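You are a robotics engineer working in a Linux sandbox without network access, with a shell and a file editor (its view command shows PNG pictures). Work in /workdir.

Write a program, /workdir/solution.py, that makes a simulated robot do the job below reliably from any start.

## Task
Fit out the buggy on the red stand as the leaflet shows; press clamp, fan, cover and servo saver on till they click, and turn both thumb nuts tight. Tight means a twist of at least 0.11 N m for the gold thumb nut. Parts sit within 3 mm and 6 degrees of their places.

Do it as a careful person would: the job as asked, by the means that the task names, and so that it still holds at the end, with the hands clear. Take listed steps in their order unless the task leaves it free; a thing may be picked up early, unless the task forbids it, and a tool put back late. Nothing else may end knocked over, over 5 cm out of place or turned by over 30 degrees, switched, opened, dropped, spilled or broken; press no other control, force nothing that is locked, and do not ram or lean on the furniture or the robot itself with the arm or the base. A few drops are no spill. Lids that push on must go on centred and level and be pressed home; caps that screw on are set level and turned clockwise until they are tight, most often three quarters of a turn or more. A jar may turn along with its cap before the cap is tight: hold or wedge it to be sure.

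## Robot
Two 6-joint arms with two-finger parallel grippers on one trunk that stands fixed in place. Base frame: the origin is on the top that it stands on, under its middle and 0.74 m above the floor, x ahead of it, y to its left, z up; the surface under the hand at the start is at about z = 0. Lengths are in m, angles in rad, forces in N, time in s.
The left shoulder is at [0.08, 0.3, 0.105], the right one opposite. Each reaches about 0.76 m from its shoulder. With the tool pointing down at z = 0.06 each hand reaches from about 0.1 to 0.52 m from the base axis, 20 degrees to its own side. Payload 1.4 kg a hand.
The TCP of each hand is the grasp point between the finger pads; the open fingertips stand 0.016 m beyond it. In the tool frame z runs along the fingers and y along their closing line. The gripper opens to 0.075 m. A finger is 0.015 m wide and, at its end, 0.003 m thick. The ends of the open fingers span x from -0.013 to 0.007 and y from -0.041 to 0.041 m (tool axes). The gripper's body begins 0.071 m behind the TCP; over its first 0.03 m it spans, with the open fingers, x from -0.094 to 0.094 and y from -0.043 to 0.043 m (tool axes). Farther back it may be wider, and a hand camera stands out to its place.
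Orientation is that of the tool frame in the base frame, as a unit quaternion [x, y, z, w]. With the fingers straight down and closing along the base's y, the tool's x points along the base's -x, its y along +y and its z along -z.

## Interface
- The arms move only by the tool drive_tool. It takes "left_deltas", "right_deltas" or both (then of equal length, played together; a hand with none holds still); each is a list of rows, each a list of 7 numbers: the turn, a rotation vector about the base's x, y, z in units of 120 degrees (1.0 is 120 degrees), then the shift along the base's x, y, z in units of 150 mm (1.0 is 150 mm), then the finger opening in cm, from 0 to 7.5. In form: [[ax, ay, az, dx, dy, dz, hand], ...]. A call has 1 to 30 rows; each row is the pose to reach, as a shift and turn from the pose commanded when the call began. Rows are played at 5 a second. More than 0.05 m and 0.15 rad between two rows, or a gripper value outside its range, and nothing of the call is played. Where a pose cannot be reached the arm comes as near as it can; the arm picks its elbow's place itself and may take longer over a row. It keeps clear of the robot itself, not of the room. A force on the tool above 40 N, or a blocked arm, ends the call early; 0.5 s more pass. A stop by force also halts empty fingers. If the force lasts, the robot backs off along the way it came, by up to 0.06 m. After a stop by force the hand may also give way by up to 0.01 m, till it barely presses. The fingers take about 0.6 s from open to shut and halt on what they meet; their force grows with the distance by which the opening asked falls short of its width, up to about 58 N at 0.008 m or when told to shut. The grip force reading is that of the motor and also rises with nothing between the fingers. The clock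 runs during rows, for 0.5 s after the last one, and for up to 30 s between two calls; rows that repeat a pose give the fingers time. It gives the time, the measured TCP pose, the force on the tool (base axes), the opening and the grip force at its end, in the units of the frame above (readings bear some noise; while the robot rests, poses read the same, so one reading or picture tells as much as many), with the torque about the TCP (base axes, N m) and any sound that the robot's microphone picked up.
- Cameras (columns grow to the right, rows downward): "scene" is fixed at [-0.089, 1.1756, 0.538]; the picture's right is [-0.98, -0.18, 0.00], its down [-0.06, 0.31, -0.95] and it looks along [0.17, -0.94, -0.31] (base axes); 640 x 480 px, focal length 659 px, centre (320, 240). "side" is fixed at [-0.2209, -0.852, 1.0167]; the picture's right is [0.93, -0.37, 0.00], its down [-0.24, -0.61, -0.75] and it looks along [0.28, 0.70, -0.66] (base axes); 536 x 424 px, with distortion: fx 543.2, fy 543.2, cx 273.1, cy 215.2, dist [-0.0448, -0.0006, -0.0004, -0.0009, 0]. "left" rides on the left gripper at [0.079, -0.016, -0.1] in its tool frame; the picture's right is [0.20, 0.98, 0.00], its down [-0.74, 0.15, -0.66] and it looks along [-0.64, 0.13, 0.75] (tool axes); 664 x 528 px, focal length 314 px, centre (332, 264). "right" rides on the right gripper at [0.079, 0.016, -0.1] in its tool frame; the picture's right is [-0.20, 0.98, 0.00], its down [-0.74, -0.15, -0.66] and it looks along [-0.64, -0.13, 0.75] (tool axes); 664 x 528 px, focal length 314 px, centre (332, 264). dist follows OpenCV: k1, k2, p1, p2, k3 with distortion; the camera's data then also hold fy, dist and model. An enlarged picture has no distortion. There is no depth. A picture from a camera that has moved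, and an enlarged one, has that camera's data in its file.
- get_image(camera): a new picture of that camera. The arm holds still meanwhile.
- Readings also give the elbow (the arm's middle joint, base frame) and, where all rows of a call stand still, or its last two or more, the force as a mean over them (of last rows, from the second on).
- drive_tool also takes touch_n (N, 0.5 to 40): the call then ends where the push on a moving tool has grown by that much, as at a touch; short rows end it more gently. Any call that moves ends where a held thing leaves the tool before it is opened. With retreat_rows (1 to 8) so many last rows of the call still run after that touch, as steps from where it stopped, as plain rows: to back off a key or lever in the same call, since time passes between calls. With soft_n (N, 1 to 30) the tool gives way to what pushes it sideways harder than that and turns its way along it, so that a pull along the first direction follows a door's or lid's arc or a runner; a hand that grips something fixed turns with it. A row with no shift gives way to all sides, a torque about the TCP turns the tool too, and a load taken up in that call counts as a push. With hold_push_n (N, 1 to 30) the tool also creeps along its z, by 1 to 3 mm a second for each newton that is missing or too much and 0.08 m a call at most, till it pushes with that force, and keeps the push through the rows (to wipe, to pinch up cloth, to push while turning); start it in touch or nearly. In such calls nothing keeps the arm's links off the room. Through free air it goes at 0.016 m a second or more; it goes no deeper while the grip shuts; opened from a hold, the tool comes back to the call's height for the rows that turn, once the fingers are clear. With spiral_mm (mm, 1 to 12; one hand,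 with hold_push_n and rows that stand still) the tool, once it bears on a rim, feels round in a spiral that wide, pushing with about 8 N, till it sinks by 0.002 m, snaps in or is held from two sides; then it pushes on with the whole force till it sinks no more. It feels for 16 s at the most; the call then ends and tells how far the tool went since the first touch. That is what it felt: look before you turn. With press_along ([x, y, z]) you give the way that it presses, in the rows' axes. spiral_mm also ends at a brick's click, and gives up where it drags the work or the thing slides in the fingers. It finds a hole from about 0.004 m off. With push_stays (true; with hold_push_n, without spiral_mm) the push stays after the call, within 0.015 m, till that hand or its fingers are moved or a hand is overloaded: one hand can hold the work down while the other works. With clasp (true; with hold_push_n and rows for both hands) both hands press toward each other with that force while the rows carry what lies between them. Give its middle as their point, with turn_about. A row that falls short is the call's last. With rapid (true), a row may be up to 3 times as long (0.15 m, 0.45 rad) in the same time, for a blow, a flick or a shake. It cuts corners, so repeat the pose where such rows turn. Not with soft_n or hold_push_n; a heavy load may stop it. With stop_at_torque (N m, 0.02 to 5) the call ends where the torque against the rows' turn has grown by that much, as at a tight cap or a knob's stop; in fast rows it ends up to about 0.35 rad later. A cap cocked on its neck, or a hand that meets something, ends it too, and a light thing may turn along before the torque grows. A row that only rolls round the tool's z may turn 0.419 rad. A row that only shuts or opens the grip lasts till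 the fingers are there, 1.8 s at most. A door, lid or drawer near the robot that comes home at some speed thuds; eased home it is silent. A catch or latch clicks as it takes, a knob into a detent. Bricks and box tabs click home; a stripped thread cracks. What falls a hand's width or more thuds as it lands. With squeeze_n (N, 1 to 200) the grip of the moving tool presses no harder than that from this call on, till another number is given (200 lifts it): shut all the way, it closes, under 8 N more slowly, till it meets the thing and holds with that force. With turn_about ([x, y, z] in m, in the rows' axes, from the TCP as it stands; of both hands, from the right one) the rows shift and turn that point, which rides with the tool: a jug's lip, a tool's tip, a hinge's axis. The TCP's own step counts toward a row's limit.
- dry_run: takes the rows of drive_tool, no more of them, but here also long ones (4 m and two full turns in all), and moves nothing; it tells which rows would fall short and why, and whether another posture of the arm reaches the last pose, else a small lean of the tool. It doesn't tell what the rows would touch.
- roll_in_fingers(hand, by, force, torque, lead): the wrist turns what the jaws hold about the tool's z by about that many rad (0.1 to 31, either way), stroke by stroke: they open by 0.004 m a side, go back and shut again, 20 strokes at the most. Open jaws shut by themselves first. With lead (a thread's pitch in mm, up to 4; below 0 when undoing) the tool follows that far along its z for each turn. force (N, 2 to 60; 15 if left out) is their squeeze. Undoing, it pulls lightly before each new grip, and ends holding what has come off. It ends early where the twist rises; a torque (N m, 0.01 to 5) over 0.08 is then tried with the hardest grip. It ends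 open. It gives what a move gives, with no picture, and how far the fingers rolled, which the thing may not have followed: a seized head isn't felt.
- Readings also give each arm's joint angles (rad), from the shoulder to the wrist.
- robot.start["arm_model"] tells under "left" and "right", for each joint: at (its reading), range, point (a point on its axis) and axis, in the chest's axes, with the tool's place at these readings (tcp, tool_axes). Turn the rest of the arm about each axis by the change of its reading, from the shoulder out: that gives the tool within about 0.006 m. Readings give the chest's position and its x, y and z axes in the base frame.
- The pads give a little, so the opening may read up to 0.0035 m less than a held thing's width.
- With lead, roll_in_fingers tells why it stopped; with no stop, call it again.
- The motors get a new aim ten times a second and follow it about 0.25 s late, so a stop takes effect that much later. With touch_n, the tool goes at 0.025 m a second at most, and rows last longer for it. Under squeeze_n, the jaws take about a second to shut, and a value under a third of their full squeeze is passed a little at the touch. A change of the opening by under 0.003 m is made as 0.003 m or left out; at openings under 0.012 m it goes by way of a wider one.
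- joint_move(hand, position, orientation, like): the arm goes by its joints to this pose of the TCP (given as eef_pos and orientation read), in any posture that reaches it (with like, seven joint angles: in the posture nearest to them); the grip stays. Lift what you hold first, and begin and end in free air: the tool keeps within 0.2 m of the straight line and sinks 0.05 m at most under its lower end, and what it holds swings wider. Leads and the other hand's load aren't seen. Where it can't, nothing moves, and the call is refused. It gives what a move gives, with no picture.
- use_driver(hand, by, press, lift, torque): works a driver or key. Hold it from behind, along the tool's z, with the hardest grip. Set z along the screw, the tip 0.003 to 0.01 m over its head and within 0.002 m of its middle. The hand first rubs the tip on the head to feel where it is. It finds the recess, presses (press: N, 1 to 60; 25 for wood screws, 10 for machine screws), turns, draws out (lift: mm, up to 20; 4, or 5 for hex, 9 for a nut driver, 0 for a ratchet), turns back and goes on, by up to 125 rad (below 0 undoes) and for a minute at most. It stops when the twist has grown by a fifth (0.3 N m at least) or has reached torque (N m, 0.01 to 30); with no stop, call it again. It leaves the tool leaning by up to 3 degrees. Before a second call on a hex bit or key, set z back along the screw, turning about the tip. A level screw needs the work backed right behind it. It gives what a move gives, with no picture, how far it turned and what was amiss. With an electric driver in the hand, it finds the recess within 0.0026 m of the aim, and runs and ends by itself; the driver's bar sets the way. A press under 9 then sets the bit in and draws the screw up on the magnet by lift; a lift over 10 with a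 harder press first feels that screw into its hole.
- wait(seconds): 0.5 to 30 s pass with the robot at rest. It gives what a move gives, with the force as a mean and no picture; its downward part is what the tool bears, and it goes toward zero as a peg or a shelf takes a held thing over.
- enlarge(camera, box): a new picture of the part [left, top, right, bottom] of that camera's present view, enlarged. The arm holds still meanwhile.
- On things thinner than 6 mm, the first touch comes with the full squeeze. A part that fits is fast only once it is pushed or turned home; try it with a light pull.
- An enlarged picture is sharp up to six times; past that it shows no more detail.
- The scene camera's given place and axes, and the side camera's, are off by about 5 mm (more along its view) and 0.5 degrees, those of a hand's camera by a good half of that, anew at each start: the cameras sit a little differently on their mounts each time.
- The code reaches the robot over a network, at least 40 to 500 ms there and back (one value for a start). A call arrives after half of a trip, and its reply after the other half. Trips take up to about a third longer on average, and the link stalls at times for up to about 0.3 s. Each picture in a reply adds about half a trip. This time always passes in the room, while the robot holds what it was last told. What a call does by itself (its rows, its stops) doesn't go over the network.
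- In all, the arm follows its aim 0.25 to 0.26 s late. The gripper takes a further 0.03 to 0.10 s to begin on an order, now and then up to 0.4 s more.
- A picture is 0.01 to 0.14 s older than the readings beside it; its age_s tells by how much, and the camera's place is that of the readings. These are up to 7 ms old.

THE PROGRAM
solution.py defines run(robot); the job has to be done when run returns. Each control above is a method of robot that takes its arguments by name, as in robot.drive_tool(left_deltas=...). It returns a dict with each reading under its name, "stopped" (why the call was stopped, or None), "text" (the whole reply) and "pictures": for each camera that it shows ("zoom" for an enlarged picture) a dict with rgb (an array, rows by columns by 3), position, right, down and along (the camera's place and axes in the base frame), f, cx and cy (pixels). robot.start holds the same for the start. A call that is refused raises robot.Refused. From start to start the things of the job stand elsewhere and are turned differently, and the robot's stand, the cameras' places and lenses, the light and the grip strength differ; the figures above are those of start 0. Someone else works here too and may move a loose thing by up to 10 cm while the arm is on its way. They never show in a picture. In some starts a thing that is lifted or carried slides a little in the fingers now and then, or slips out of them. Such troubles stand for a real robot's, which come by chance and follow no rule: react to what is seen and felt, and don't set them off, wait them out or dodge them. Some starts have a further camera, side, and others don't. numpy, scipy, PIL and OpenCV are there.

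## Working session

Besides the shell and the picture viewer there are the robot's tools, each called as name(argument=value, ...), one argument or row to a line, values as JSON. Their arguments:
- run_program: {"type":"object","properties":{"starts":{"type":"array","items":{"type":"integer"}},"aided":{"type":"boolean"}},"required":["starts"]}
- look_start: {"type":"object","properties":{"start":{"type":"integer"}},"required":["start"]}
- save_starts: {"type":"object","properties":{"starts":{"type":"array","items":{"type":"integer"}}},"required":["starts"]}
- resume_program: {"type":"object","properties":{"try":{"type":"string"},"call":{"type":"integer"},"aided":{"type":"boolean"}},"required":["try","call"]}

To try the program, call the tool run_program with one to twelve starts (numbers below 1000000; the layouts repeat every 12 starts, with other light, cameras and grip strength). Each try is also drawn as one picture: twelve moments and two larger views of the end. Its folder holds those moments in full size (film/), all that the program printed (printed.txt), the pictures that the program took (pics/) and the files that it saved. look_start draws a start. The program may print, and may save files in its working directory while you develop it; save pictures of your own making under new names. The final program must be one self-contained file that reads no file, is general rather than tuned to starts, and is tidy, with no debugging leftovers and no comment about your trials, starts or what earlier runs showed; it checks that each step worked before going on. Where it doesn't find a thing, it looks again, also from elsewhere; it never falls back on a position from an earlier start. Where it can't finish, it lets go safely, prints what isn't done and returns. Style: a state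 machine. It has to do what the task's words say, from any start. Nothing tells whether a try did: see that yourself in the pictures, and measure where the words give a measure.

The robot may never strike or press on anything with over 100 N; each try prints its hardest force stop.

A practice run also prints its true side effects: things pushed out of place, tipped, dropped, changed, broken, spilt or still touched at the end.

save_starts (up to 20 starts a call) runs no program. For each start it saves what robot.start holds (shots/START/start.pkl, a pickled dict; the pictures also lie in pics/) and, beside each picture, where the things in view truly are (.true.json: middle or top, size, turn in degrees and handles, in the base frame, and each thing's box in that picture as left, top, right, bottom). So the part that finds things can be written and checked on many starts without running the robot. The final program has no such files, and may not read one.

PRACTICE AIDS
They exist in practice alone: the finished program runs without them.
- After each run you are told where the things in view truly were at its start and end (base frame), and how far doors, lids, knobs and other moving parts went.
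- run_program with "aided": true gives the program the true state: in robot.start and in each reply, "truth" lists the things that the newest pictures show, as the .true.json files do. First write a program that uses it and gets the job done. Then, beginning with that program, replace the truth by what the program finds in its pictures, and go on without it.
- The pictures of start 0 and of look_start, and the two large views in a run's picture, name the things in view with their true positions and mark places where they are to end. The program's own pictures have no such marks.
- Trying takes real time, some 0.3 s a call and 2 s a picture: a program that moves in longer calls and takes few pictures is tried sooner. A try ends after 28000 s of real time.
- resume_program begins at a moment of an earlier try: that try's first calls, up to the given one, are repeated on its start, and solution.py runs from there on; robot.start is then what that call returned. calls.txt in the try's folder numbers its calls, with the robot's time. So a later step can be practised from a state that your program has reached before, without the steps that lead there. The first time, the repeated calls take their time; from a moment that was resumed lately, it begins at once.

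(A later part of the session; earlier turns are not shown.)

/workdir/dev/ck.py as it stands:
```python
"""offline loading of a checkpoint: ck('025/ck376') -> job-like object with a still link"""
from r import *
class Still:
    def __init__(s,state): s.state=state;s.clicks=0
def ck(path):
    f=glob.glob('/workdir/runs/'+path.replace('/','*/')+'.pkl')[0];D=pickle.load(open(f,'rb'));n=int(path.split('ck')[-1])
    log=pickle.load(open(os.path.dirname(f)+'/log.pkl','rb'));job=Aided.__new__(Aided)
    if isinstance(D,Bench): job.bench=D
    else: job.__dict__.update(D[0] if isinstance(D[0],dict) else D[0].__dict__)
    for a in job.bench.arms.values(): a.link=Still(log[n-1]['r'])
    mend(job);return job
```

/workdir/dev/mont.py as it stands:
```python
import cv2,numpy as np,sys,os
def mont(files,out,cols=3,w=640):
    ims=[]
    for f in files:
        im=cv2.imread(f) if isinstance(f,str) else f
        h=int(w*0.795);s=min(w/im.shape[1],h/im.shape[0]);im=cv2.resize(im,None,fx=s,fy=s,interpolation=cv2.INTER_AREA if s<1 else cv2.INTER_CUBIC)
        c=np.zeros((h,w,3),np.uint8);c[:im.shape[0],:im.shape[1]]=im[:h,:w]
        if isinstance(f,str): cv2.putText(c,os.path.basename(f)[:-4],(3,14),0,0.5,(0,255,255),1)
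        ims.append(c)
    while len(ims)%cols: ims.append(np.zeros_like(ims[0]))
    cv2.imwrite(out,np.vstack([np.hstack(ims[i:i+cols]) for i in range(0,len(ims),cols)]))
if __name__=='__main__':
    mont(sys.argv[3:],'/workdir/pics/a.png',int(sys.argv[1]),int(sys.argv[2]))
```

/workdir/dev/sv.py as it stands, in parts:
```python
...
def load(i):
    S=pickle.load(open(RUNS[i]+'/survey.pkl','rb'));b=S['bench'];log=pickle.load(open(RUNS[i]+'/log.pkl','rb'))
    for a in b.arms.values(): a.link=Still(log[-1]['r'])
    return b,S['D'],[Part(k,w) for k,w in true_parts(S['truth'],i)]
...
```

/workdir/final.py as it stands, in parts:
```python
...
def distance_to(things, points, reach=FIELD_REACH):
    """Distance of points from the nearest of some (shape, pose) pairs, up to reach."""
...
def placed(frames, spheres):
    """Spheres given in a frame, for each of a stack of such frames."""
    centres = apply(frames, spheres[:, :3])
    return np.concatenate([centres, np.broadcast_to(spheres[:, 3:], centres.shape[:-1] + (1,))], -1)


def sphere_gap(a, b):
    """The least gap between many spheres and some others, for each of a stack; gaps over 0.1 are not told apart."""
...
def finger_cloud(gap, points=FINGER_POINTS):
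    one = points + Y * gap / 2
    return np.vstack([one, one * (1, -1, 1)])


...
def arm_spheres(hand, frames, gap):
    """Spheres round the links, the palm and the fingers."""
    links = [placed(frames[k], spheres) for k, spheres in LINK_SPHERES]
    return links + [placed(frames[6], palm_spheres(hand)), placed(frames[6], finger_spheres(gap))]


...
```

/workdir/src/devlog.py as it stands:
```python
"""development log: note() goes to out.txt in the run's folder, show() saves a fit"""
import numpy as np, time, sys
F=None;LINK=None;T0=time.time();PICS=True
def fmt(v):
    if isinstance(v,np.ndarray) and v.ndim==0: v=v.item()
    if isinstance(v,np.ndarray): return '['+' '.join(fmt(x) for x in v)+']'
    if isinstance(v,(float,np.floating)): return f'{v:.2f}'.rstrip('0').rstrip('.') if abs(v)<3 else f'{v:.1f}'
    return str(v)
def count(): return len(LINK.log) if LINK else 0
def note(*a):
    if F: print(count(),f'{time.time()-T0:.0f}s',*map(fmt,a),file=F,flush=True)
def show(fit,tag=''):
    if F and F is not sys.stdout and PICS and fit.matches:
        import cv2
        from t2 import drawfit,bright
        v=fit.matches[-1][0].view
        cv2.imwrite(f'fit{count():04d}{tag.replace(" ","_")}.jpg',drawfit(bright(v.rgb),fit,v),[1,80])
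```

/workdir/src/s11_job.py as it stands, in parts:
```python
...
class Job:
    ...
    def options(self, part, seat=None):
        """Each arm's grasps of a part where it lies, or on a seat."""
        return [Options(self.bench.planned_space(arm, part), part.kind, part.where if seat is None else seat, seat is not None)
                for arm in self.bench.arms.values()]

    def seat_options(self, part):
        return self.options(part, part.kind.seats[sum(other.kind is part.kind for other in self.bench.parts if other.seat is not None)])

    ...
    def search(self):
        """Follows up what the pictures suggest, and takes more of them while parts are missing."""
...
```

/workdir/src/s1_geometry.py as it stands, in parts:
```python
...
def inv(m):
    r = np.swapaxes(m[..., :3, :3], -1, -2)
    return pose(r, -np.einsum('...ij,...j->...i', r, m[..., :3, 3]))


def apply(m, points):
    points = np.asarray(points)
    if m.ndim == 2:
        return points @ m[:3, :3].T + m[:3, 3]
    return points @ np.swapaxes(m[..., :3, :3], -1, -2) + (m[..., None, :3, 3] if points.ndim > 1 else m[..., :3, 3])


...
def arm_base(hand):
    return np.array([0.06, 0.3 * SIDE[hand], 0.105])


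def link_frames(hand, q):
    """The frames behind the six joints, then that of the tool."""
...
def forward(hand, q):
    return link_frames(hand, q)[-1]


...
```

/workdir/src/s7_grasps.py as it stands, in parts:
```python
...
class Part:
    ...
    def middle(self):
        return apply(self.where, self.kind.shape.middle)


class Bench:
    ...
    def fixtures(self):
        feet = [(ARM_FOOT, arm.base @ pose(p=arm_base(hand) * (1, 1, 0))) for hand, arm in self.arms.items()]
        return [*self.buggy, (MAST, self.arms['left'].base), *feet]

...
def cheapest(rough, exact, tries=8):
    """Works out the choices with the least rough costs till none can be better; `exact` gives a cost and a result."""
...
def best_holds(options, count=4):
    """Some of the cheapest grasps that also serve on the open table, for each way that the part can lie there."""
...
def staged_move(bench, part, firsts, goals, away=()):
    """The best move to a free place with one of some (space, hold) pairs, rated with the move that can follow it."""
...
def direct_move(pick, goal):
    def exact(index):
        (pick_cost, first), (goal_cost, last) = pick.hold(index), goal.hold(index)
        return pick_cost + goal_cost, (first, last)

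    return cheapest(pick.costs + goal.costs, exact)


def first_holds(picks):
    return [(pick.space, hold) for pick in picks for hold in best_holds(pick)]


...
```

```bash
cd /workdir/dev && cat > d7.py <<'EOF'
from ck import *
import re
def qof(r,h):
    a=Arm.__new__(Arm);a.hand=h;a.link=Still(r);return a.q
def parts(hand,q,gap):
    frames=link_frames(hand,q);upper,fore,wrist,neck,palm,_=arm_spheres(hand,frames,0)
    fingers=placed(frames[6],np.pad(finger_cloud(gap,FINGER_EDGES),((0,0),(0,1))))
    out=[]
    for s in (wrist-(0,0,0,.012),palm[:-2]-(0,0,0,.006),palm[-2:]-(0,0,0,.006),fingers):
        out+=[(distance_to(KEEP_OUT,s[:,:3])-s[:,3]).min(),sphere_gap(s,upper)-.005]
    return np.array(out)*1000
if __name__=='__main__':
  for d in sorted(glob.glob('/workdir/runs/038*')+glob.glob('/workdir/runs/037*')):
    L=pickle.load(open(d+'/log.pkl','rb'))
    for e in L:
        if e and 'robot\'s body' in e['r'].get('text',''):
            h='left' if 'left_deltas' in e['args'] else 'right';r=e['r'];q=qof(r,h);g=r[h+'_opening']
            print(d[-2:],e['n'],h,q.round(2),round(g*1000),(forward(h,q)[:3,3]-arm_base(h)).round(3),parts(h,q,g).round(),re.search('short by.*?rad',r['text'])[0][9:],len(e['args'][h+'_deltas']))
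EOF
python d7.py; sed -n '/^def arm_base/,/^def /p;/^def link_frames/,/^def /p' ../src/s1_geometry.py
```

```text
49 462 left [ 0.93 -0.44  2.62  1.01  0.18 -1.58] 29 [ 0.137  0.062 -0.082] [ 50.  68.  25.  57.  67. 982.   8.  75.] 0.004 m and 0.0 rad 4
49 470 left [ 0.03 -0.52  2.41  1.27 -0.12  1.89] 45 [ 0.148  0.066 -0.026] [ 50.  98.  37.  46.  67. 982.  20.  37.] 0.01 m and 0.0 rad 26
49 477 left [ 0.04 -0.52  2.43  1.24 -0.11  1.86] 45 [ 0.148  0.065 -0.032] [ 50.  95.  36.  47.  67. 982.  21.  40.] 0.006 m and 0.052 rad 7
49 484 left [ 0.04 -0.52  2.41  1.27 -0.12  1.9 ] 45 [ 0.148  0.067 -0.025] [ 50.  98.  37.  45.  67. 982.  19.  36.] 0.014 m and 0.017 rad 12
49 491 left [ 0.04 -0.52  2.41  1.28 -0.11  1.9 ] 45 [ 0.145  0.066 -0.024] [ 50.  98.  36.  44.  67. 982.  18.  34.] 0.017 m and 0.0 rad 9
49 498 left [ 0.04 -0.53  2.41  1.28 -0.12  1.9 ] 45 [ 0.147  0.066 -0.024] [ 50.  98.  36.  45.  67. 982.  19.  35.] 0.016 m and 0.017 rad 12
49 505 left [ 0.04 -0.52  2.42  1.26 -0.11  1.88] 45 [ 0.146  0.065 -0.029] [ 50.  96.  35.  45.  67. 982.  19.  37.] 0.009 m and 0.0 rad 12
52 302 left [-1.5   0.13  2.    1.04 -0.02  1.73] 19 [ 0.069 -0.289 -0.057] [ 50. 965.  29. 986.  67. 982.  19. 995.] 0.009 m and 0.0 rad 4
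52 378 left [-1.58 -0.43  2.42  1.38 -0.63 -1.81] 48 [ 0.063 -0.115 -0.035] [ 50.  89.  31.  43.  51. 114.  10.  37.] 0.006 m and 0.0 rad 20
54 399 left [ 0.58 -0.47  2.58  1.04  0.07 -0.99] 60 [ 0.122  0.022 -0.077] [50. 75. 20. 44. 66. 88.  4. 43.] 0.008 m and 0.0 rad 10
54 409 left [ 0.58 -0.47  2.57  1.03  0.07 -0.98] 60 [ 0.126  0.024 -0.075] [50. 77. 23. 46. 67. 89.  7. 44.] 0.011 m and 0.0 rad 13
54 419 left [ 0.6  -0.45  2.58  1.04  0.07 -0.96] 60 [ 0.12   0.025 -0.077] [50. 76. 19. 44. 66. 85.  3. 42.] 0.013 m and 0.0 rad 10
54 427 left [ 0.27 -0.59  2.46  1.21 -0.01 -1.29] 60 [ 0.135 -0.005 -0.036] [ 50.  92.  35.  49.  67. 119.  16.  38.] 0.008 m and 0.035 rad 15
54 434 left [ 0.27 -0.59  2.46  1.21 -0.01 -1.29] 60 [ 0.134 -0.005 -0.036] [ 50.  92.  34.  49.  67. 119.  15.  37.] 0.007 m and 0.017 rad 22
54 441 left [ 0.25 -0.59  2.46  1.21 -0.01 -1.32] 60 [ 0.135 -0.008 -0.036] [ 50.  92.  36.  50.  67. 122.  17.  39.] 0.007 m and 0.017 rad 15
54 450 left [ 0.61 -0.46  2.58  1.04  0.07 -0.95] 60 [ 0.12   0.027 -0.077] [50. 76. 19. 44. 66. 84.  3. 42.] 0.014 m and 0.0 rad 10
54 460 left [ 0.6  -0.45  2.57  1.04  0.07 -0.97] 60 [ 0.122  0.026 -0.076] [50. 77. 21. 45. 66. 86.  5. 43.] 0.014 m and 0.0 rad 10
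54 469 left [ 0.56 -0.47  2.58  1.04  0.07 -1.  ] 60 [ 0.124  0.02  -0.076] [50. 75. 21. 45. 67. 90.  5. 43.] 0.007 m and 0.0 rad 10
55 360 left [-0.3  -0.6   2.6   1.05 -0.2  -1.05] 11 [ 0.112 -0.039 -0.076] [50. 70. 12. 39. 44. 80. 18. 57.] 0.004 m and 0.0 rad 3
def arm_base(hand):
    return np.array([0.06, 0.3 * SIDE[hand], 0.105])


def link_frames(hand, q):
def link_frames(hand, q):
    """The frames behind the six joints, then that of the tool."""
    q, fixed = np.asarray(q, float)[..., None, None], (JOINTS_AT[0] + JOINTS_AT[180]) / 2
    joints = fixed + np.cos(q) * (JOINTS_AT[0] - fixed) + np.sin(q) * (JOINTS_AT[90] - fixed)
    frames = [shifted(joints[..., 0, :, :], arm_base(hand))]
    for k in range(1, 6):
        frames.append(frames[-1] @ joints[..., k, :, :])
    return frames + [frames[-1] @ pose(p=TCP_OFFSET)]


def forward(hand, q):
```

```bash
cd /workdir/dev && cat > p1.py <<'EOF'
from ck import *
job=ck(sys.argv[1]);b=job.bench;devlog.F=sys.stdout
for part in b.parts:
    if part.seat is None:
        picks=job.options(part);goals=job.seat_options(part)
        print(part.kind.name,(part.middle*1000).round(),'picks',[(round(p.costs.min(),2),round(cheapest(p.costs,p.hold)[0],2)) for p in picks],'goals',[(round(p.costs.min(),2),round(cheapest(p.costs,p.hold)[0],2)) for p in goals])
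        print('  direct',[direct_move(*p)[0] for p in zip(picks,goals)],'firsts',len(first_holds(picks)),'lasts',[len(best_holds(g)) for g in goals],'staged',staged_move(b,part,first_holds(picks),goals)[0])
EOF
python p1.py 038_start49/ck646; grep -E "MOVE|rake|TROUBLE" ../runs/038_start49/out.txt | tail -8 | cut -c1-150; grep -E "MOVE|rake|TROUBLE" ../runs/038_start53/out.txt | tail -16 | cut -c1-150
```

```text
thumb nut [-141.  176.    6.] picks [(np.float64(inf), inf), (np.float64(inf), inf)] goals [(np.float64(0.0), np.float64(0.0)), (np.float64(4.93), np.float64(5.17))]
  direct [inf, inf] firsts 0 lasts [4, 4] staged inf
thumb nut [-141.  177.    6.] picks [(np.float64(inf), inf), (np.float64(inf), inf)] goals [(np.float64(0.0), np.float64(0.0)), (np.float64(4.93), np.float64(5.17))]
  direct [inf, inf] firsts 0 lasts [4, 4] staged inf
504 943s MOVE servo saver left 1.62 6.0 > 1.21 6.0 [-75.0 240.0 0] 0 tip [0 8.2 4.0] w 31.4
506 944s TROUBLE the left arm stopped: a pose was out of reach
511 953s MOVE servo saver left 1.71 6.0 > 1.21 6.0 [-75.0 240.0 0] 0 tip [0 8.2 4.0] w 31.4
533 973s MOVE servo saver left 0 0 > 0 0 seat 0 tip [0 0 3] w 15.0
575 1024s MOVE pack left 1.94 0 > 0 0 seat 0 tip [0 0 9.0] w 47.0
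611 1062s rake thumb nut [-141.5 176.4 6.0] inf
612 1068s MOVE strap left 0 0 > 0 0 seat 0 tip [0 0 6.0] w 11.5
646 1099s TROUBLE there is no way to take the thumb nut
848 1370s rake thumb nut [111.5 86.5 6.0] 21.4
848 1370s MOVE strap left 1.37 24.0 > 20.0 24.0 [59.1 177.3 3.0] [15.5 -26.8 0] tip [0 13.0 8.2] w 11.5
868 1394s raked [7.8 -13.4 0] [0.3 -0.69 0.58 -0.03 -0.21 0.18] [0.5 1.3 0.3]
869 1394s raked [15.5 -26.8 0] [0.12 1.06 -0.36 -0.02 -0.23 0.2] [1.8 1 -0.3]
886 1419s rake thumb nut [123.3 65.5 6.0] inf
887 1421s MOVE strap left 0.08 0 > 0 0 seat 0 tip [0 0 6.0] w 11.5
916 1446s MOVE thumb nut left 0 0 > 0 0 seat 0 tip [0 0 4.0] w 20.0
1014 1639s TROUBLE there is no way to take the thumb nut
1018 1647s TROUBLE there is no way to take the thumb nut
1022 1655s TROUBLE there is no way to take the thumb nut
1026 1661s TROUBLE there is no way to take the thumb nut
1030 1675s MOVE thumb nut left 24.9 12.0 > 1.16 12.0 seat 0 tip [0 0 6.0] w 20.0
1150 1833s TROUBLE the thumb nut does not go into its place
1163 1847s MOVE thumb nut left 0 0 > 0 0 seat 0 tip [0 0 4.0] w 20.0
1177 1858s TROUBLE the buggy is not where it was
1188 1870s MOVE thumb nut left 0 0 > 0 0 seat 0 tip [0 0 4.0] w 20.0
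```

```bash
cd /workdir/runs && for s in 48 52 53; do echo == $s; awk '/MOVE fan.*seat/{p=1} /TROUBLE the fan/{exit} p' 038_start$s/out.txt | grep -v -E "buggy|CHECK" | cut -c1-135 | head -34; done
```

```text
== 48
296 684s MOVE fan left 1.84 6.0 > 1.92 6.0 seat 0 tip [0 9.0 5.0] w 28.0
298 689s part fan 0.82 434 [0.09 0.1 -3.1] [-0 0.26 -0.6]
298 689s    truth fan at [56.0 169.0 6.0] yaw -175.0 tilt 0 | error [0.56 0.78 -3.6] 0.35
303 692s grip [-0.01 0.65 0.75] 26.7 28.0 57.6 [0 -0.2 0.6]
304 694s lifted 26.7 [0.1 -0.5 -1.7] [0.59 0.71 -0.72]
307 699s load fan 0.98 408 [1.28 0.22 -0.55] [0.46 -0.84 0.61]
310 702s load fan 0.98 404 [0.09 -0.04 -0.1] [0.18 0.09 0.15]
310 702s    truth fan at [33.0 -17.0 81.0] yaw 90.0 tilt 0 | error [0.65 0.69 -1.81] -0.31
310 702s part speed controller 0.85 283 [0.15 0.25 -0.04] [-0.16 0.14 -0.22]
310 702s    truth speed controller at [32.0 -17.0 55.0] yaw -1 tilt 0 | error [0.26 -0.07 -1.05] 0.41
316 706s rim [1.02 3.3 1.88 0.39 0.36 -0.11] [2.6 -3.2 3.5]
317 707s dip [0.65 2.41 4.0 5.4 -5.3 -0.15] [0.6 -0.3 3.4]
318 708s slid [-3.4 -1.9 4.0 5.1 -5.1 -0.42] [2.3 1.9 3.7]
319 709s level [-10.0 -9.7 1.25 -1.71 1.79 0.35] [1 -1.2 6.8]
320 711s down [-5.8 -6.2 0.75 -1.27 1.19 -0.29] [-2.5 0.5 4.2]
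321 712s press 9 [0.01 -0.31 -0.6 -0.06 -0.04 -0.16] [-2.3 0.3 8.8]
322 713s press 15 [0.41 -0.67 -1.18 0 -0.12 -0.09] [-1 -0.2 13.2]
323 714s press 21 [0.74 -0.79 -1.73 0.06 -0.19 -0.12] [-0.6 -1.3 18.5]
324 714s press 27 [0.86 -1.01 -2.55 -0.04 -0.33 -0.01] [0.6 0.5 23.1]
325 715s press 33 [1.2 -1.05 -3.3 0.04 -0.4 -0.04] [-2.8 0.1 28.2]
327 717s pull [0.37 0.08 5.6 -0.03 0.01 0.02] [-1.6 2 -0.6]
330 719s load fan 0.96 362 [0.15 -0.17 -0.38] [0.47 -0.26 0.19]
330 719s    truth fan at [29.0 -19.0 81.0] yaw 89.0 tilt 0 | error [-0.01 -0.02 -1.25] -0.08
330 719s part speed controller 0.75 188 [-0.11 -0.03 -0.11] [-0.01 0.06 0.71]
330 719s    truth speed controller at [32.0 -17.0 55.0] yaw 0 tilt 0 | error [0.16 -0.1 -1.17] 0.11
335 723s rim [2.33 2.32 2.8 -0.08 0.12 0.1] [1 -0.8 6.6]
336 724s dip [2.6 1.97 3.1 5.8 -5.9 -0.34] [-0.1 -0.8 2.8]
337 725s slid [-3.2 -3.7 3.3 5.6 -5.6 -0.01] [4.0 -0.5 2.3]
338 727s level [-1.52 -4.3 1.07 -0.41 -0.22 0.31] [1.4 -0.3 5.7]
339 729s down [0.82 -1.46 0.89 -0.25 -0.38 0.16] [0.9 -2.7 5.6]
340 729s press 9 [0.29 -0.45 -0.85 -0.05 -0.04 -0.01] [-1.5 0.1 8.3]
341 730s press 15 [1.11 -0.47 -1.74 0.03 -0.25 -0.19] [-0.4 0 14.6]
342 731s press 21 [1.78 -0.79 -2.35 -0.08 -0.42 -0.04] [-1.6 0.6 17.4]
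343 732s press 27 [2.3 -0.88 -2.91 -0.07 -0.49 -0.03] [-2.1 1.1 20.6]
== 52
462 907s MOVE fan left 0 0 > 0.04 0 seat 0 tip [0 0 5.0] w 28.0
464 909s part fan 0.92 464 [0.3 -2.88 -2.14] [-0.3 -0.14 -0.11]
464 909s    truth fan at [154.0 -8.0 6.0] yaw 160.0 tilt 0 | error [0.43 -3.2 -2.64] -0.3
471 913s grip [0.35 -0.37 0.03] 27.0 28.0 53.1 [1 -0.1 0.2]
472 914s lifted 27.0 [-2.1 1.3 -0.4] [1.16 0.2 -4.0]
475 918s load fan 0.95 333 [-0.11 0.34 -1.34] [0 -0.81 0.24]
478 921s load fan 0.98 332 [0.44 -0.11 -0.48] [0.14 0.69 -0.04]
478 921s    truth fan at [30.0 -16.0 81.0] yaw -90.0 tilt 1 | error [1.64 0.28 -2.83] 0.13
478 922s part speed controller 0.84 225 [0.18 0.03 0.05] [-0 0.19 -0.11]
478 922s    truth speed controller at [32.0 -17.0 55.0] yaw -180.0 tilt 0 | error [0.72 0.18 -1.75] 0.32
487 928s rim [2.96 2.7 2.59 0.02 0.02 0.08] [-0.5 0.6 1.2]
488 929s dip [3.5 3.4 2.31 6.1 -6.1 -0.22] [-0.4 1 3.4]
489 931s slid [-1.33 -0.16 2.7 5.8 -5.6 -0.23] [-1.3 5.3 0.3]
490 933s level [-1.03 -1.41 1.11 -0.11 0.18 0.49] [2.8 -0.5 7.3]
491 933s down [1.31 0.58 0.89 0.16 -0.16 0.62] [-1.1 0.1 6.0]
492 934s press 9 [0.41 0.25 -0.48 0.06 -0.06 0.03] [0.5 -1.7 10.0]
493 935s press 15 [-0.12 0.02 -0.99 0.15 0.01 0.06] [0.4 0.3 15.3]
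494 936s press 21 [0.37 0.44 -1.27 0.25 -0.05 -0.03] [-0.4 0.4 18.7]
495 937s press 27 [0.53 0.56 -1.72 0.29 -0.03 -0] [-0.1 -1.1 24.0]
496 938s press 33 [-0.69 1.72 -4.6 0.68 0.32 0.09] [-0.4 0 27.5]
497 939s press 39 [-0.72 2.22 -7.1 1.04 0.56 -0.02] [-0.8 -0.5 33.4]
499 941s pull [-0.91 1.3 6.3 -0.03 0.01 -0.04] [-0.7 -0.2 -1]
502 943s load fan 0.99 352 [0.11 -0.05 -0.15] [0.13 0.09 -0.08]
502 944s    truth fan at [32.0 -16.0 80.0] yaw -90.0 tilt 2 | error [1.04 0.25 -2.55] 0.71
502 944s part speed controller 0.87 270 [-0.72 -0.73 0.14] [-0.08 0.15 -0.32]
502 944s    truth speed controller at [32.0 -18.0 55.0] yaw -180.0 tilt 0 | error [0.03 0.47 -1.61] 0
507 947s rim [2.18 1.94 1.03 -0.06 0.04 -0.07] [1.4 -0.2 1.7]
508 949s dip [1.61 1.71 2.76 5.4 -5.7 -0.11] [-0.4 0.3 3.2]
509 949s slid [-0.52 -1.91 2.9 5.1 -5.6 0.11] [0.6 3.5 3.1]
510 951s level [-0.09 -1.01 0.73 -0.04 -0.22 0.09] [2.3 1.4 8.5]
511 952s down [1.9 0.87 0.46 0.05 -0.25 0.34] [1.5 -0.6 7.8]
512 953s press 9 [0.64 0.28 -0.11 0.03 -0.15 -0.1] [1.3 -0.7 11.0]
513 953s press 15 [0.74 0.32 -0.65 0.12 -0.13 -0.11] [-0.4 -0.8 15.5]
514 954s press 21 [0.32 -0.03 -1.22 0.25 -0.16 -0.12] [-0.4 0.5 19.6]
== 53
291 639s MOVE fan left 0.18 12.0 > 0.99 12.0 seat 0 tip [0 0 5.0] w 28.0
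293 642s part fan 0.8 535 [-0.67 -0.97 -1.21] [-0 -0.06 0.15]
293 642s    truth fan at [-182.0 34.0 6.0] yaw 176.0 tilt 0 | error [-0.12 -0.57 -1.71] -0.17
299 646s grip [0.11 0.41 1.37] 26.9 28.0 59.7 [0.4 1.1 0.7]
300 647s lifted 26.9 [0 0.6 -1.3] [0.71 0.92 -0.79]
303 651s load fan 0.97 331 [-0.8 -0.18 0.52] [0.64 -1.17 0.81]
306 653s load fan 0.97 311 [-0.18 -0.06 0.07] [0.57 -0.47 0.1]
306 654s    truth fan at [33.0 -19.0 82.0] yaw -90.0 tilt 1 | error [-0.63 0.7 -2.15] -0.1
306 654s part speed controller 0.87 166 [0.16 0.22 0.03] [0.04 -0.01 0.04]
306 654s    truth speed controller at [32.0 -17.0 55.0] yaw 0 tilt 0 | error [-0.18 0.17 -0.48] -0.41
313 658s rim [-0.66 2.46 1.44 -0.2 -0.32 0.04] [1.7 -0.6 1.5]
314 660s dip [-2.06 1.87 1.1 5.7 5.9 -0.19] [-1.9 0.8 3.4]
315 661s slid [2.74 -1.03 1.53 5.4 5.7 0.02] [-4.5 2.4 2.8]
316 663s level [1.14 -0.05 0.58 -0.08 -0.32 0.2] [-0.4 2.1 5.9]
317 664s down [0.51 0.29 -0.1 0.03 -0.32 -0.08] [0 0.1 8.6]
318 665s press 9 [-0.2 1.44 -1.25 0.3 0.09 0.12] [1 0.7 11.7]
319 666s press 15 [-1.4 0.67 -1.75 0.44 0.25 -0.23] [-2.1 -0.1 14.0]
320 667s press 21 [-0.73 2.34 -2.21 0.52 0.34 0.17] [-1.3 0.4 17.5]
321 668s press 27 [-3.1 1.75 -4.6 0.79 0.71 -0.11] [-0.7 0 23.3]
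322 669s press 33 [-4.0 3.1 -7.9 1.13 1.26 -0.04] [-0.8 -1.4 26.8]
323 671s press 39 [-4.6 3.6 -8.7 1.4 1.37 -0.1] [-1.1 -1.7 33.1]
325 674s pull [-0.3 -0.29 5.3 0.02 0.15 0.04] [-2.1 0.1 -1.3]
328 676s load fan 0.97 307 [0.01 -0.05 -0.03] [0.25 -0.11 0.19]
328 676s    truth fan at [32.0 -18.0 80.0] yaw -90.0 tilt 2 | error [-0.19 1.14 -2.05] -0.56
328 677s part speed controller 0.75 192 [0.15 -0.5 -0.2] [-0.04 -0.09 0.27]
328 677s    truth speed controller at [33.0 -17.0 55.0] yaw 0 tilt 0 | error [-1.04 -0.33 -0.68] -0.13
331 679s rim [-2.09 2 1.32 -0.02 0.06 -0.1] [0.9 0.9 4.9]
332 681s dip [-3.1 1.82 0.5 5.7 6.0 -0.32] [-1.7 1.8 3.0]
333 682s slid [0.99 -0.24 1.52 5.7 6.4 0.24] [-2.3 3.2 2.7]
334 684s level [0.44 0.33 0.21 0.3 0.31 0.36] [-0.3 2.8 8.2]
335 685s down [-0.31 1.78 -0.16 0.36 -0.17 0.16] [3.3 0 7.1]
336 686s press 9 [-0.31 1.02 -0.92 0.19 -0.42 0.04] [-0.2 -1.2 8.9]
337 687s press 15 [-1.12 1.02 -1.83 0.33 0.35 0.01] [-1.1 0 15.8]
338 688s press 21 [-0.81 1.35 -2.28 0.44 0.25 -0.1] [-0.1 1.1 19.0]
```

```bash
cd /workdir/dev && ls ../runs/038_start53/*.pkl | tr '\n' ' ' | sed 's#../runs/038_start53/##g'; echo; python p1.py 038_start53/ck1014; sed -n 1,92p ../src/s10_finder.py
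```

```text
ck1014.pkl ck1018.pkl ck1022.pkl ck1026.pkl ck1030.pkl ck1038.pkl ck1163.pkl ck1172.pkl ck1188.pkl ck1197.pkl ck1287.pkl ck142.pkl ck150.pkl ck170.pkl ck189.pkl ck210.pkl ck219.pkl ck241.pkl ck260.pkl ck271.pkl ck291.pkl ck301.pkl ck378.pkl ck387.pkl ck412.pkl ck420.pkl ck454.pkl ck489.pkl ck508.pkl ck518.pkl ck542.pkl ck564.pkl ck574.pkl ck596.pkl ck605.pkl ck63.pkl ck632.pkl ck673.pkl ck684.pkl ck705.pkl ck725.pkl ck769.pkl ck806.pkl ck827.pkl ck848.pkl ck886.pkl ck887.pkl ck897.pkl ck916.pkl ck925.pkl log.pkl 
thumb nut [123.  65.   6.] picks [(np.float64(11.82), inf), (np.float64(inf), inf)] goals [(np.float64(0.0), np.float64(0.0)), (np.float64(9.67), np.float64(9.75))]
  direct [inf, inf] firsts 0 lasts [4, 3] staged inf
from s9_handling import *  # DEV
from devtruth import judge  # DEV

# ----------------------------------------------------------------------------------------------------------------------
# The table: how high unknown things may stand on it
# ----------------------------------------------------------------------------------------------------------------------
CELL = 0.008


class Table:
    def __init__(self, base):
        """Till the table is seen, all ahead of the arms' feet counts as piled up, and more so towards the back."""
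        grid = np.stack(np.meshgrid(np.arange(-0.16, 0.8, CELL), np.arange(-0.85, 0.9, CELL), 0, indexing='ij'), -1)[:, :, 0]
        ahead = grid[..., 0]
        self.base, self.corner, self.cells = base, grid[0, 0], apply(base, grid)
        self.heights = np.where(ahead > 0.14, np.clip(0.12 + 2.2 * (ahead - 0.47), 0.12, 0.5), 0)
        self.bare, self.beyond = np.zeros((2,) + ahead.shape, bool)
        reach = np.min([norm((grid - arm_base(hand))[..., :2]) for hand in HANDS], 0)
        self.within_reach = self.cells[(ahead > -0.05) & (reach < 0.62)]

    def clutter(self):
        solid = np.where(self.heights < 0.025, ndimage.grey_opening(self.heights, (3, 3)), self.heights)
        return Relief(self.corner, CELL, solid), self.base

    def lower(self, cells, heights):
        self.heights[cells] = np.minimum(self.heights[cells], heights)
        vars(self).pop('clutter', None)

    def carve(self, record):
        """Nothing stands where the line of sight to bare wood passes."""
        wood = cv2.erode(np.uint8(record.colours & colour_bit('wood') > 0), np.ones((5, 5)))
        _, labels, sizes, _ = cv2.connectedComponentsWithStats(wood)
        wood = (sizes[labels, cv2.CC_STAT_AREA] > 1200) & (labels > 0)
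        seen, up = np.float32(apply(inv(record.camera), self.cells)), np.float32(record.camera[2, :3])
        self.bare |= record.pick(wood, record.project(seen), False)
        cells, levels = self.heights > 0, np.arange(0, record.camera[2, 3], CELL, dtype=np.float32)
        free = record.pick(wood, record.project(seen[cells, None] + levels[:, None] * up), False)
        self.lower(cells, np.where(free, levels, np.inf).min(1))

    def trim(self):
        """Nothing stands beyond the table's edges."""
        ends = [np.nonzero(self.bare.sum(axis) > 5)[0][[0, -1]] for axis in (1, 0)]
        self.beyond[:] = True
        self.beyond[tuple(slice(first + 2, last - 1) for first, last in ends)] = False
        self.lower(self.beyond, 0)

    def lean_back(self):
        """The wall that seems to stand behind the buggy is the leaflet's easel, which leans back by 30 degrees."""
        deep = ndimage.binary_opening(self.heights > 0.1, np.ones((10, 1)))
        fronts, columns = deep.argmax(0), np.arange(deep.shape[1])
        middle = (np.abs(self.cells[fronts, columns, 1]) < 0.13) & deep.any(0)
        if middle.sum() > 20:
            line = np.polyval(stats.siegelslopes(fronts[middle], columns[middle]), columns)
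            runs = ndimage.label(ndimage.binary_closing(deep.any(0) & (fronts > line - 2.5), np.ones(8)))[0]
            depth = (np.arange(len(deep))[:, None] - line) * CELL
            easel = (runs == np.median(runs[middle])) & (runs > 0) & (depth > -2 * CELL)
            self.lower(easel, np.clip(0.02 + 1.8 * depth[easel], 0.015, 0.3))

    def is_off(self, points):
        """Whether points lie beyond the table's edges."""
        index = (apply(inv(self.base), points) - self.corner)[..., :2] / CELL
        return ndimage.map_coordinates(np.uint8(self.beyond), np.moveaxis(index, -1, 0), order=0, mode='nearest') > 0

    def backdrop(self, record):
        """Marks what shows beyond the table's edges, where no wood can be seen round a part."""
        pixels = np.stack(np.meshgrid(*[np.arange(0, size, 4) + 1.5 for size in record.size]), -1)
        rays = record.rays(pixels) @ record.camera[:3, :3].T
        off = self.is_off(record.camera[:3, 3] + rays * record.camera[2, 3] / np.maximum(-rays[..., 2:], 0.01))
        off = cv2.resize(np.uint8(off), record.size.tolist(), interpolation=cv2.INTER_NEAREST)
        record.colours = record.colours | off * (record.colours > 0) * np.int32(colour_bit('backdrop'))

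    def account_for(self, shape, where, margin):
        """A known thing is no clutter."""
        local = apply(inv(where), self.cells + Z * apply(where, shape.middle)[2])
        cells = norm(np.maximum(np.maximum(shape.low - local, local - shape.high), 0)) < margin
        self.bare |= cells
        self.lower(cells, 0)

    def openness(self, points):
        """How far the bare table reaches round some points."""
        index = (apply(inv(self.base), points) - self.corner)[:, :2].T / CELL
        return ndimage.map_coordinates(ndimage.distance_transform_edt(ndimage.binary_closing(self.bare)), index, order=1) * CELL


# ----------------------------------------------------------------------------------------------------------------------
# Finding the buggy and the parts
# ----------------------------------------------------------------------------------------------------------------------
SMALL_LENS = Lens(LENS[2] / 3, LENS[:2] / 3, np.int32(LENS[:2] / 1.5))
KIT_RANGE, PROOF = 0.46, 0.38
```

```bash
cd /workdir/dev && cat > st.py <<'EOF'
"""statistics of the fits' errors by kind and situation: python st.py 038 [039..]"""
import sys,glob,re,numpy as np,collections
D=collections.defaultdict(list);num=lambda s:[float(v) for v in s.split()]
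for r in sys.argv[1:]:
  for d in glob.glob(f'/workdir/runs/{r}_*'):
    L=open(d+'/out.txt').read().split('\n')
    for i,l in enumerate(L):
        m=re.search(r'truth (.*) at \[(.*?)\].*error \[(.*?)\] (\S+)',l)
        if not m: continue
        p=L[i-1];k=m[1];at=num(m[2]);e=num(m[3])
        if np.abs(e).max()>8: continue
        if 'home?' in L[i+1]: w='check'
        elif ' buggy ' in p or ' load ' in p: w='hand'
        elif at[2]<30: w='table'
        else: w='base'
        if w=='table':
            q=re.search(r'\[(.*?)\]',p);D[k,'tableshift'].append(num(q[1]))
        D[k,w].append(e)
for w in('tableshift','table','hand','check','base'):
    print(w)
    for (k,v),e in sorted(D.items()):
        if v==w: e=np.array(e);print(f'  {k:17s}{len(e):3d}',e.mean(0).round(1),e.std(0).round(1))
EOF
python st.py 038 037
```

```text
tableshift
  clamp             27 [ 0.3 -0.2 -0.5] [3.7 2.6 0.5]
  cover             16 [-0.4 -0.1 -0.1] [1.  1.2 1.2]
  fan               13 [ 0.6 -0.  -1.8] [1.3 1.7 0.7]
  motor             18 [ 0.3 -0.3 -0.4] [1.5 2.2 0.7]
  pack               9 [-0.7  0.1 -0.6] [1.3 0.5 0.5]
  receiver           9 [-0.6 -0.4 -1.4] [0.7 1.1 0.5]
  servo             13 [ 0.1 -0.1 -1.4] [1.1 1.4 0.9]
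  servo saver       11 [ 0.1 -1.   0.1] [0.5 1.3 0.3]
  speed controller  16 [-0.4  0.5 -1.3] [1.6 1.4 0.8]
  strap             41 [-0.  -0.5 -0.5] [1.6 1.7 0.6]
  thumb nut         14 [ 0.  -0.1 -0.5] [0.7 1.  0.3]
table
  clamp             27 [ 0.4  0.1 -0.5] [0.9 1.1 0.5]
  cover             16 [-0.5 -0.3 -0.6] [0.8 1.  1.2]
  fan               13 [ 0.5 -0.5 -2.3] [0.7 1.4 0.7]
  motor             18 [ 0.5 -0.2 -0.3] [1.  1.1 0.7]
  pack               9 [-0.3 -0.7 -0.6] [0.7 0.7 0.5]
  receiver           9 [-0.2 -0.3 -1.4] [0.7 1.1 0.5]
  servo             13 [ 0.1 -0.2 -1.4] [0.9 1.  0.9]
  servo saver       11 [ 0.1 -0.4  0.1] [0.6 0.9 0.3]
  speed controller  16 [-0.3  0.  -1.8] [0.9 1.1 0.8]
  strap             41 [ 0.5 -0.2 -0.5] [1.3 1.  0.6]
  thumb nut         14 [ 0.  -0.  -0.5] [0.7 1.  0.3]
hand
  clamp             12 [ 0.  -0.2 -0.7] [0.4 0.4 0.3]
  cover              9 [-0.1  0.  -0.1] [0.5 0.4 0.6]
  fan               21 [ 0.5  0.2 -2.4] [0.8 0.8 0.5]
  motor             12 [ 0.5  0.1 -1.7] [0.5 0.5 0.3]
  pack               8 [-1.  -0.2  0.3] [0.4 0.5 0.3]
  receiver          10 [ 0.1 -0.2 -0.8] [0.3 0.4 0.4]
  servo              7 [ 0.3 -0.1 -0.6] [0.4 0.3 0.3]
  servo saver       11 [-0.   0.7  0.6] [0.3 0.7 1.2]
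  speed controller  11 [ 0.   0.  -1.1] [0.5 0.7 0.7]
  strap              5 [-0.3  0.3 -0.8] [0.5 0.7 0.3]
  thumb nut         12 [ 0.   0.5 -1.3] [0.7 0.7 0.3]
check
  clamp              8 [-0.   0.1 -0.7] [0.2 0.4 0.4]
  cover              5 [-0.2 -0.1 -0.1] [0.3 0.1 0.5]
  fan                7 [-0.3 -0.  -0.7] [0.5 0.6 0.6]
  motor             13 [ 0.2  0.1 -1.3] [0.4 0.3 0.6]
  pack               5 [-1.5  0.1  0.1] [0.3 0.6 0.3]
  receiver           6 [-0.2  0.  -0.6] [0.5 0.4 0.2]
  servo              5 [-0.1  0.1 -0.5] [0.5 0.4 0.2]
  servo saver        5 [-0.2  0.3  1. ] [0.3 0.5 0.6]
  speed controller   8 [-0.1  0.1 -1.2] [0.4 0.3 0.6]
  strap              5 [ 0.1  0.1 -0.6] [0.3 0.4 0.1]
  thumb nut          8 [-0.2  0.9 -1.3] [0.4 0.4 0.3]
base
  clamp              2 [ 0.4 -0.6 -2.1] [0.2 0.2 1.6]
  cover              2 [-0.1  0.1 -0.3] [0.  0.5 0.3]
  fan                2 [ 0.5 -0.5 -1.4] [0.2 0.1 0.1]
  motor              8 [ 0.3  0.2 -1.3] [0.5 1.1 1. ]
  pack               1 [-1.1 -0.6  0.4] [0. 0. 0.]
  receiver           2 [ 0.8  0.1 -1.2] [0.2 0.4 0.1]
  servo             13 [-0.  -0.4 -1. ] [0.4 0.5 0.3]
  servo saver        2 [0.3 0.2 0.9] [0.4 0.6 0.3]
  speed controller  23 [-0.   0.2 -1.2] [0.4 0.3 0.5]
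```

```bash
cd /workdir/dev && cat > p2.py <<'EOF'
"""top view of the clutter and the parts: p2.py ck..."""
from ck import *
from mont import mont
ims=[]
for p in sys.argv[1:]:
    job=ck(p);b=job.bench;t=b.table
    x,y=np.meshgrid(np.arange(-.4,.4,.001),np.arange(.45,-.45,-.001));P=np.stack([x,y,0*x],-1)
    idx=np.moveaxis((apply(inv(t.base),P)-t.corner)[...,:2]/CELL,-1,0)
    h=ndimage.map_coordinates(t.heights,idx,order=0);im=cv2.applyColorMap(np.uint8(np.clip(h/.15,0,1)*255),cv2.COLORMAP_TURBO);im[h==0]=230
    px=lambda p:np.int32(np.c_[(p[:,0]+.4)*1000,(.45-p[:,1])*1000])
    for s,w in b.fixtures()+[q.thing for q in b.parts]:
        for c,pts in s.solids if hasattr(s,'solids') and isinstance(s.solids[0],tuple) else []: pass
        cv2.polylines(im,[cv2.convexHull(px(apply(w,s.corners)))],True,(0,0,0),1)
    for q in b.parts:
        if q.seat is None: cv2.putText(im,q.kind.name[:7],tuple(px(q.middle[None])[0].tolist()),0,.5,(0,0,200),1)
    cv2.putText(im,p,(5,20),0,.6,(0,0,0),2);ims.append(im)
mont(ims,'/workdir/pics/a.png',min(3,len(ims)),640)
EOF
python p2.py 038_start53/ck1014 038_start50/ck495 ; sed -n '/^class Shape/,/def distance/p' ../src/s2_shapes.py; ls ../runs/038_start50/*.pkl | tr '\n' ' ' | sed 's#../runs/038_start50/##g'
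```

```text
class Shape(Body):
    """Solids with their planes and edges. Those in `rough` hide and obstruct, but their edges are not looked for."""

    def __init__(self, solids, rough=()):
        self.exact = len(solids)
        solids = list(solids) + list(rough)
        self.colour = np.array([COLOUR_NAMES.index(colour) for colour, _ in solids])
        self.solids = [np.array(corners, float) * MM for _, corners in solids]
        self.corners = np.vstack(self.solids)
        self.centres = np.array([(c.min(0) + c.max(0)) / 2 for c in self.solids])
        self.radii = np.array([norm(c - m).max() for c, m in zip(self.solids, self.centres)])
        self.low, self.high = self.corners.min(0), self.corners.max(0)
        self.middle, self.radius = (self.low + self.high) / 2, norm(self.high - self.low) / 2
        self.planes, edges, normals, first = [], [], [], 0
        for index, corners in enumerate(self.solids):
            hull = ConvexHull(corners)
            self.planes.append(hull.equations[np.unique(hull.equations.round(5) + 0.0, axis=0, return_index=True)[1]])
            for face, neighbours in enumerate(hull.neighbors if index < self.exact else ()):
                for k, other in enumerate(neighbours):
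                    pair = hull.equations[[face, other], :3]
                    if other > face and pair[0] @ pair[1] < 0.99999:
                        edges.append(np.delete(hull.simplices[face], k) + first)
                        normals.append(pair)
            first += len(corners)
        self.edges, self.normals = np.array(edges, int).reshape(-1, 2), np.array(normals).reshape(-1, 2, 3)
        self.sharp = (self.normals[:, 0] * self.normals[:, 1]).sum(1) < 0.8

    def cast(self, eye, rays):
        """For unit rays (columns) from a point: the inverse distance to the first solid (0 for none), its index and normal."""
        offsets = self.centres - eye
        touched = np.float32(offsets) @ rays > np.sqrt(np.maximum(norm(offsets) ** 2 - self.radii ** 2, 0), dtype=np.float32)[:, None]
        touched[norm(offsets) < self.radii] = True
        nearness, index, normal = np.zeros(rays.shape[1]), np.zeros(rays.shape[1], int), np.zeros((rays.shape[1], 3))
        for k in np.nonzero(touched.any(1))[0]:
            planes, ray = self.planes[k], np.nonzero(touched[k])[0]
            heights = planes[:, :3] @ eye + planes[:, 3] + 1e-9
            front = heights > 0
            crossings = np.float32(planes[:, :3] / -heights[:, None]) @ rays.take(ray, 1)
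            if front.any():
                entries = crossings[front]
                entry = entries.min(0)
                hits = np.nonzero(entry > np.maximum(crossings[~front].max(0, initial=0), nearness[ray]))[0]
                ray = ray[hits]
                nearness[ray], index[ray], normal[ray] = entry[hits], k, planes[front, :3][entries[:, hits].argmin(0)]
        return nearness, index, normal

    def field(self):
        step = max(1.5 * MM, self.radius / 100) if self.exact else 4 * MM
        pad = np.clip(0.4 * self.radius, 0.021, FIELD_REACH)
        origin = self.low - pad
        axes = [np.arange(a, b + pad + step, step, dtype=np.float32) for a, b in zip(origin, self.high)]
        values = np.full([len(a) for a in axes], FIELD_REACH, np.float32)
        for corners, planes in zip(self.solids, self.planes):
            low, high = corners.min(0), corners.max(0)
            part = tuple(slice(*np.searchsorted(a, (u - FIELD_REACH, v + FIELD_REACH))) for a, u, v in zip(axes, low, high))
            grid = np.ix_(*[a[s] for a, s in zip(axes, part)])
            box = np.sqrt(sum(np.float32(np.maximum(np.maximum(u - g, g - v), 0)) ** 2 for g, u, v in zip(grid, low, high)))
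            distance = np.where(box > 0, box, np.float32(-1))
            for a, b, c, d in np.float32(planes):
                np.maximum(distance, a * grid[0] + b * grid[1] + (c * grid[2] + d), out=distance)
            np.minimum(values[part], distance, out=values[part])
        return origin, step, values

    def surface(self, spacing):
        """Points all over the outside, with their normals and colours."""
        found = []
        for corners, colour in zip(self.solids, self.colour):
            hull = ConvexHull(corners)
            for (a, b, c), plane in zip(corners[hull.simplices], hull.equations):
                n = int(max(norm(b - a), norm(c - a), norm(c - b)) / spacing * 1.5) + 1
                u, v = np.array([(i, j) for i in range(n + 1) for j in range(n + 1 - i)]).T[..., None] / n
                points = a + u * (b - a) + v * (c - a)
                found.append(np.c_[points, np.tile(np.r_[plane[:3], colour], (len(points), 1))])
        found = np.vstack(found)
        probes = found[:, :3] + 0.02 * MM * found[:, 3:6]
        for planes in self.planes:
            outside = (probes @ planes[:, :3].T + planes[:, 3]).max(1) > 0
            found, probes = found[outside], probes[outside]
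        cells = np.c_[np.floor(found[:, :3] / spacing), np.rint(found[:, 3:6] * 0.8), found[:, 6]]
        order = np.argsort(norm(found[:, :3] / spacing - cells[:, :3] - 0.5))
        found = found[order[np.unique(cells[order], axis=0, return_index=True)[1]]]
        return found[:, :3], found[:, 3:6], found[:, 6].astype(int)


def cast(things, rays):
    """Casts rays from the camera at (shape, pose in the camera) pairs: distance, colour, normal and thing of each hit."""
    nearness, normal = np.full(len(rays), 1e-6), np.zeros((len(rays), 3))
    colour, thing = np.full(len(rays), COLOUR_NAMES.index('wood')), np.full(len(rays), -1)
    for k, (shape, where) in enumerate(things):
        middle = apply(where, shape.middle)
        near = np.nonzero(middle @ middle - (rays @ middle) ** 2 < shape.radius ** 2)[0]
        if len(near):
            found, index, normals = shape.cast(inv(where)[:3, 3], np.float32(where[:3, :3].T @ rays[near].T))
            nearer = found > nearness[near]
            hit = near[nearer]
            nearness[hit], colour[hit], thing[hit] = found[nearer], shape.colour[index[nearer]], k
            normal[hit] = normals[nearer] @ where[:3, :3].T
    return 1 / nearness, colour, normal, thing
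ck128.pkl ck140.pkl ck161.pkl ck170.pkl ck196.pkl ck216.pkl ck236.pkl ck246.pkl ck269.pkl ck292.pkl ck301.pkl ck323.pkl ck342.pkl ck365.pkl ck381.pkl ck401.pkl ck473.pkl ck494.pkl ck495.pkl ck500.pkl ck556.pkl ck560.pkl ck564.pkl ck568.pkl ck577.pkl ck582.pkl ck608.pkl ck616.pkl ck634.pkl ck645.pkl log.pkl 
```

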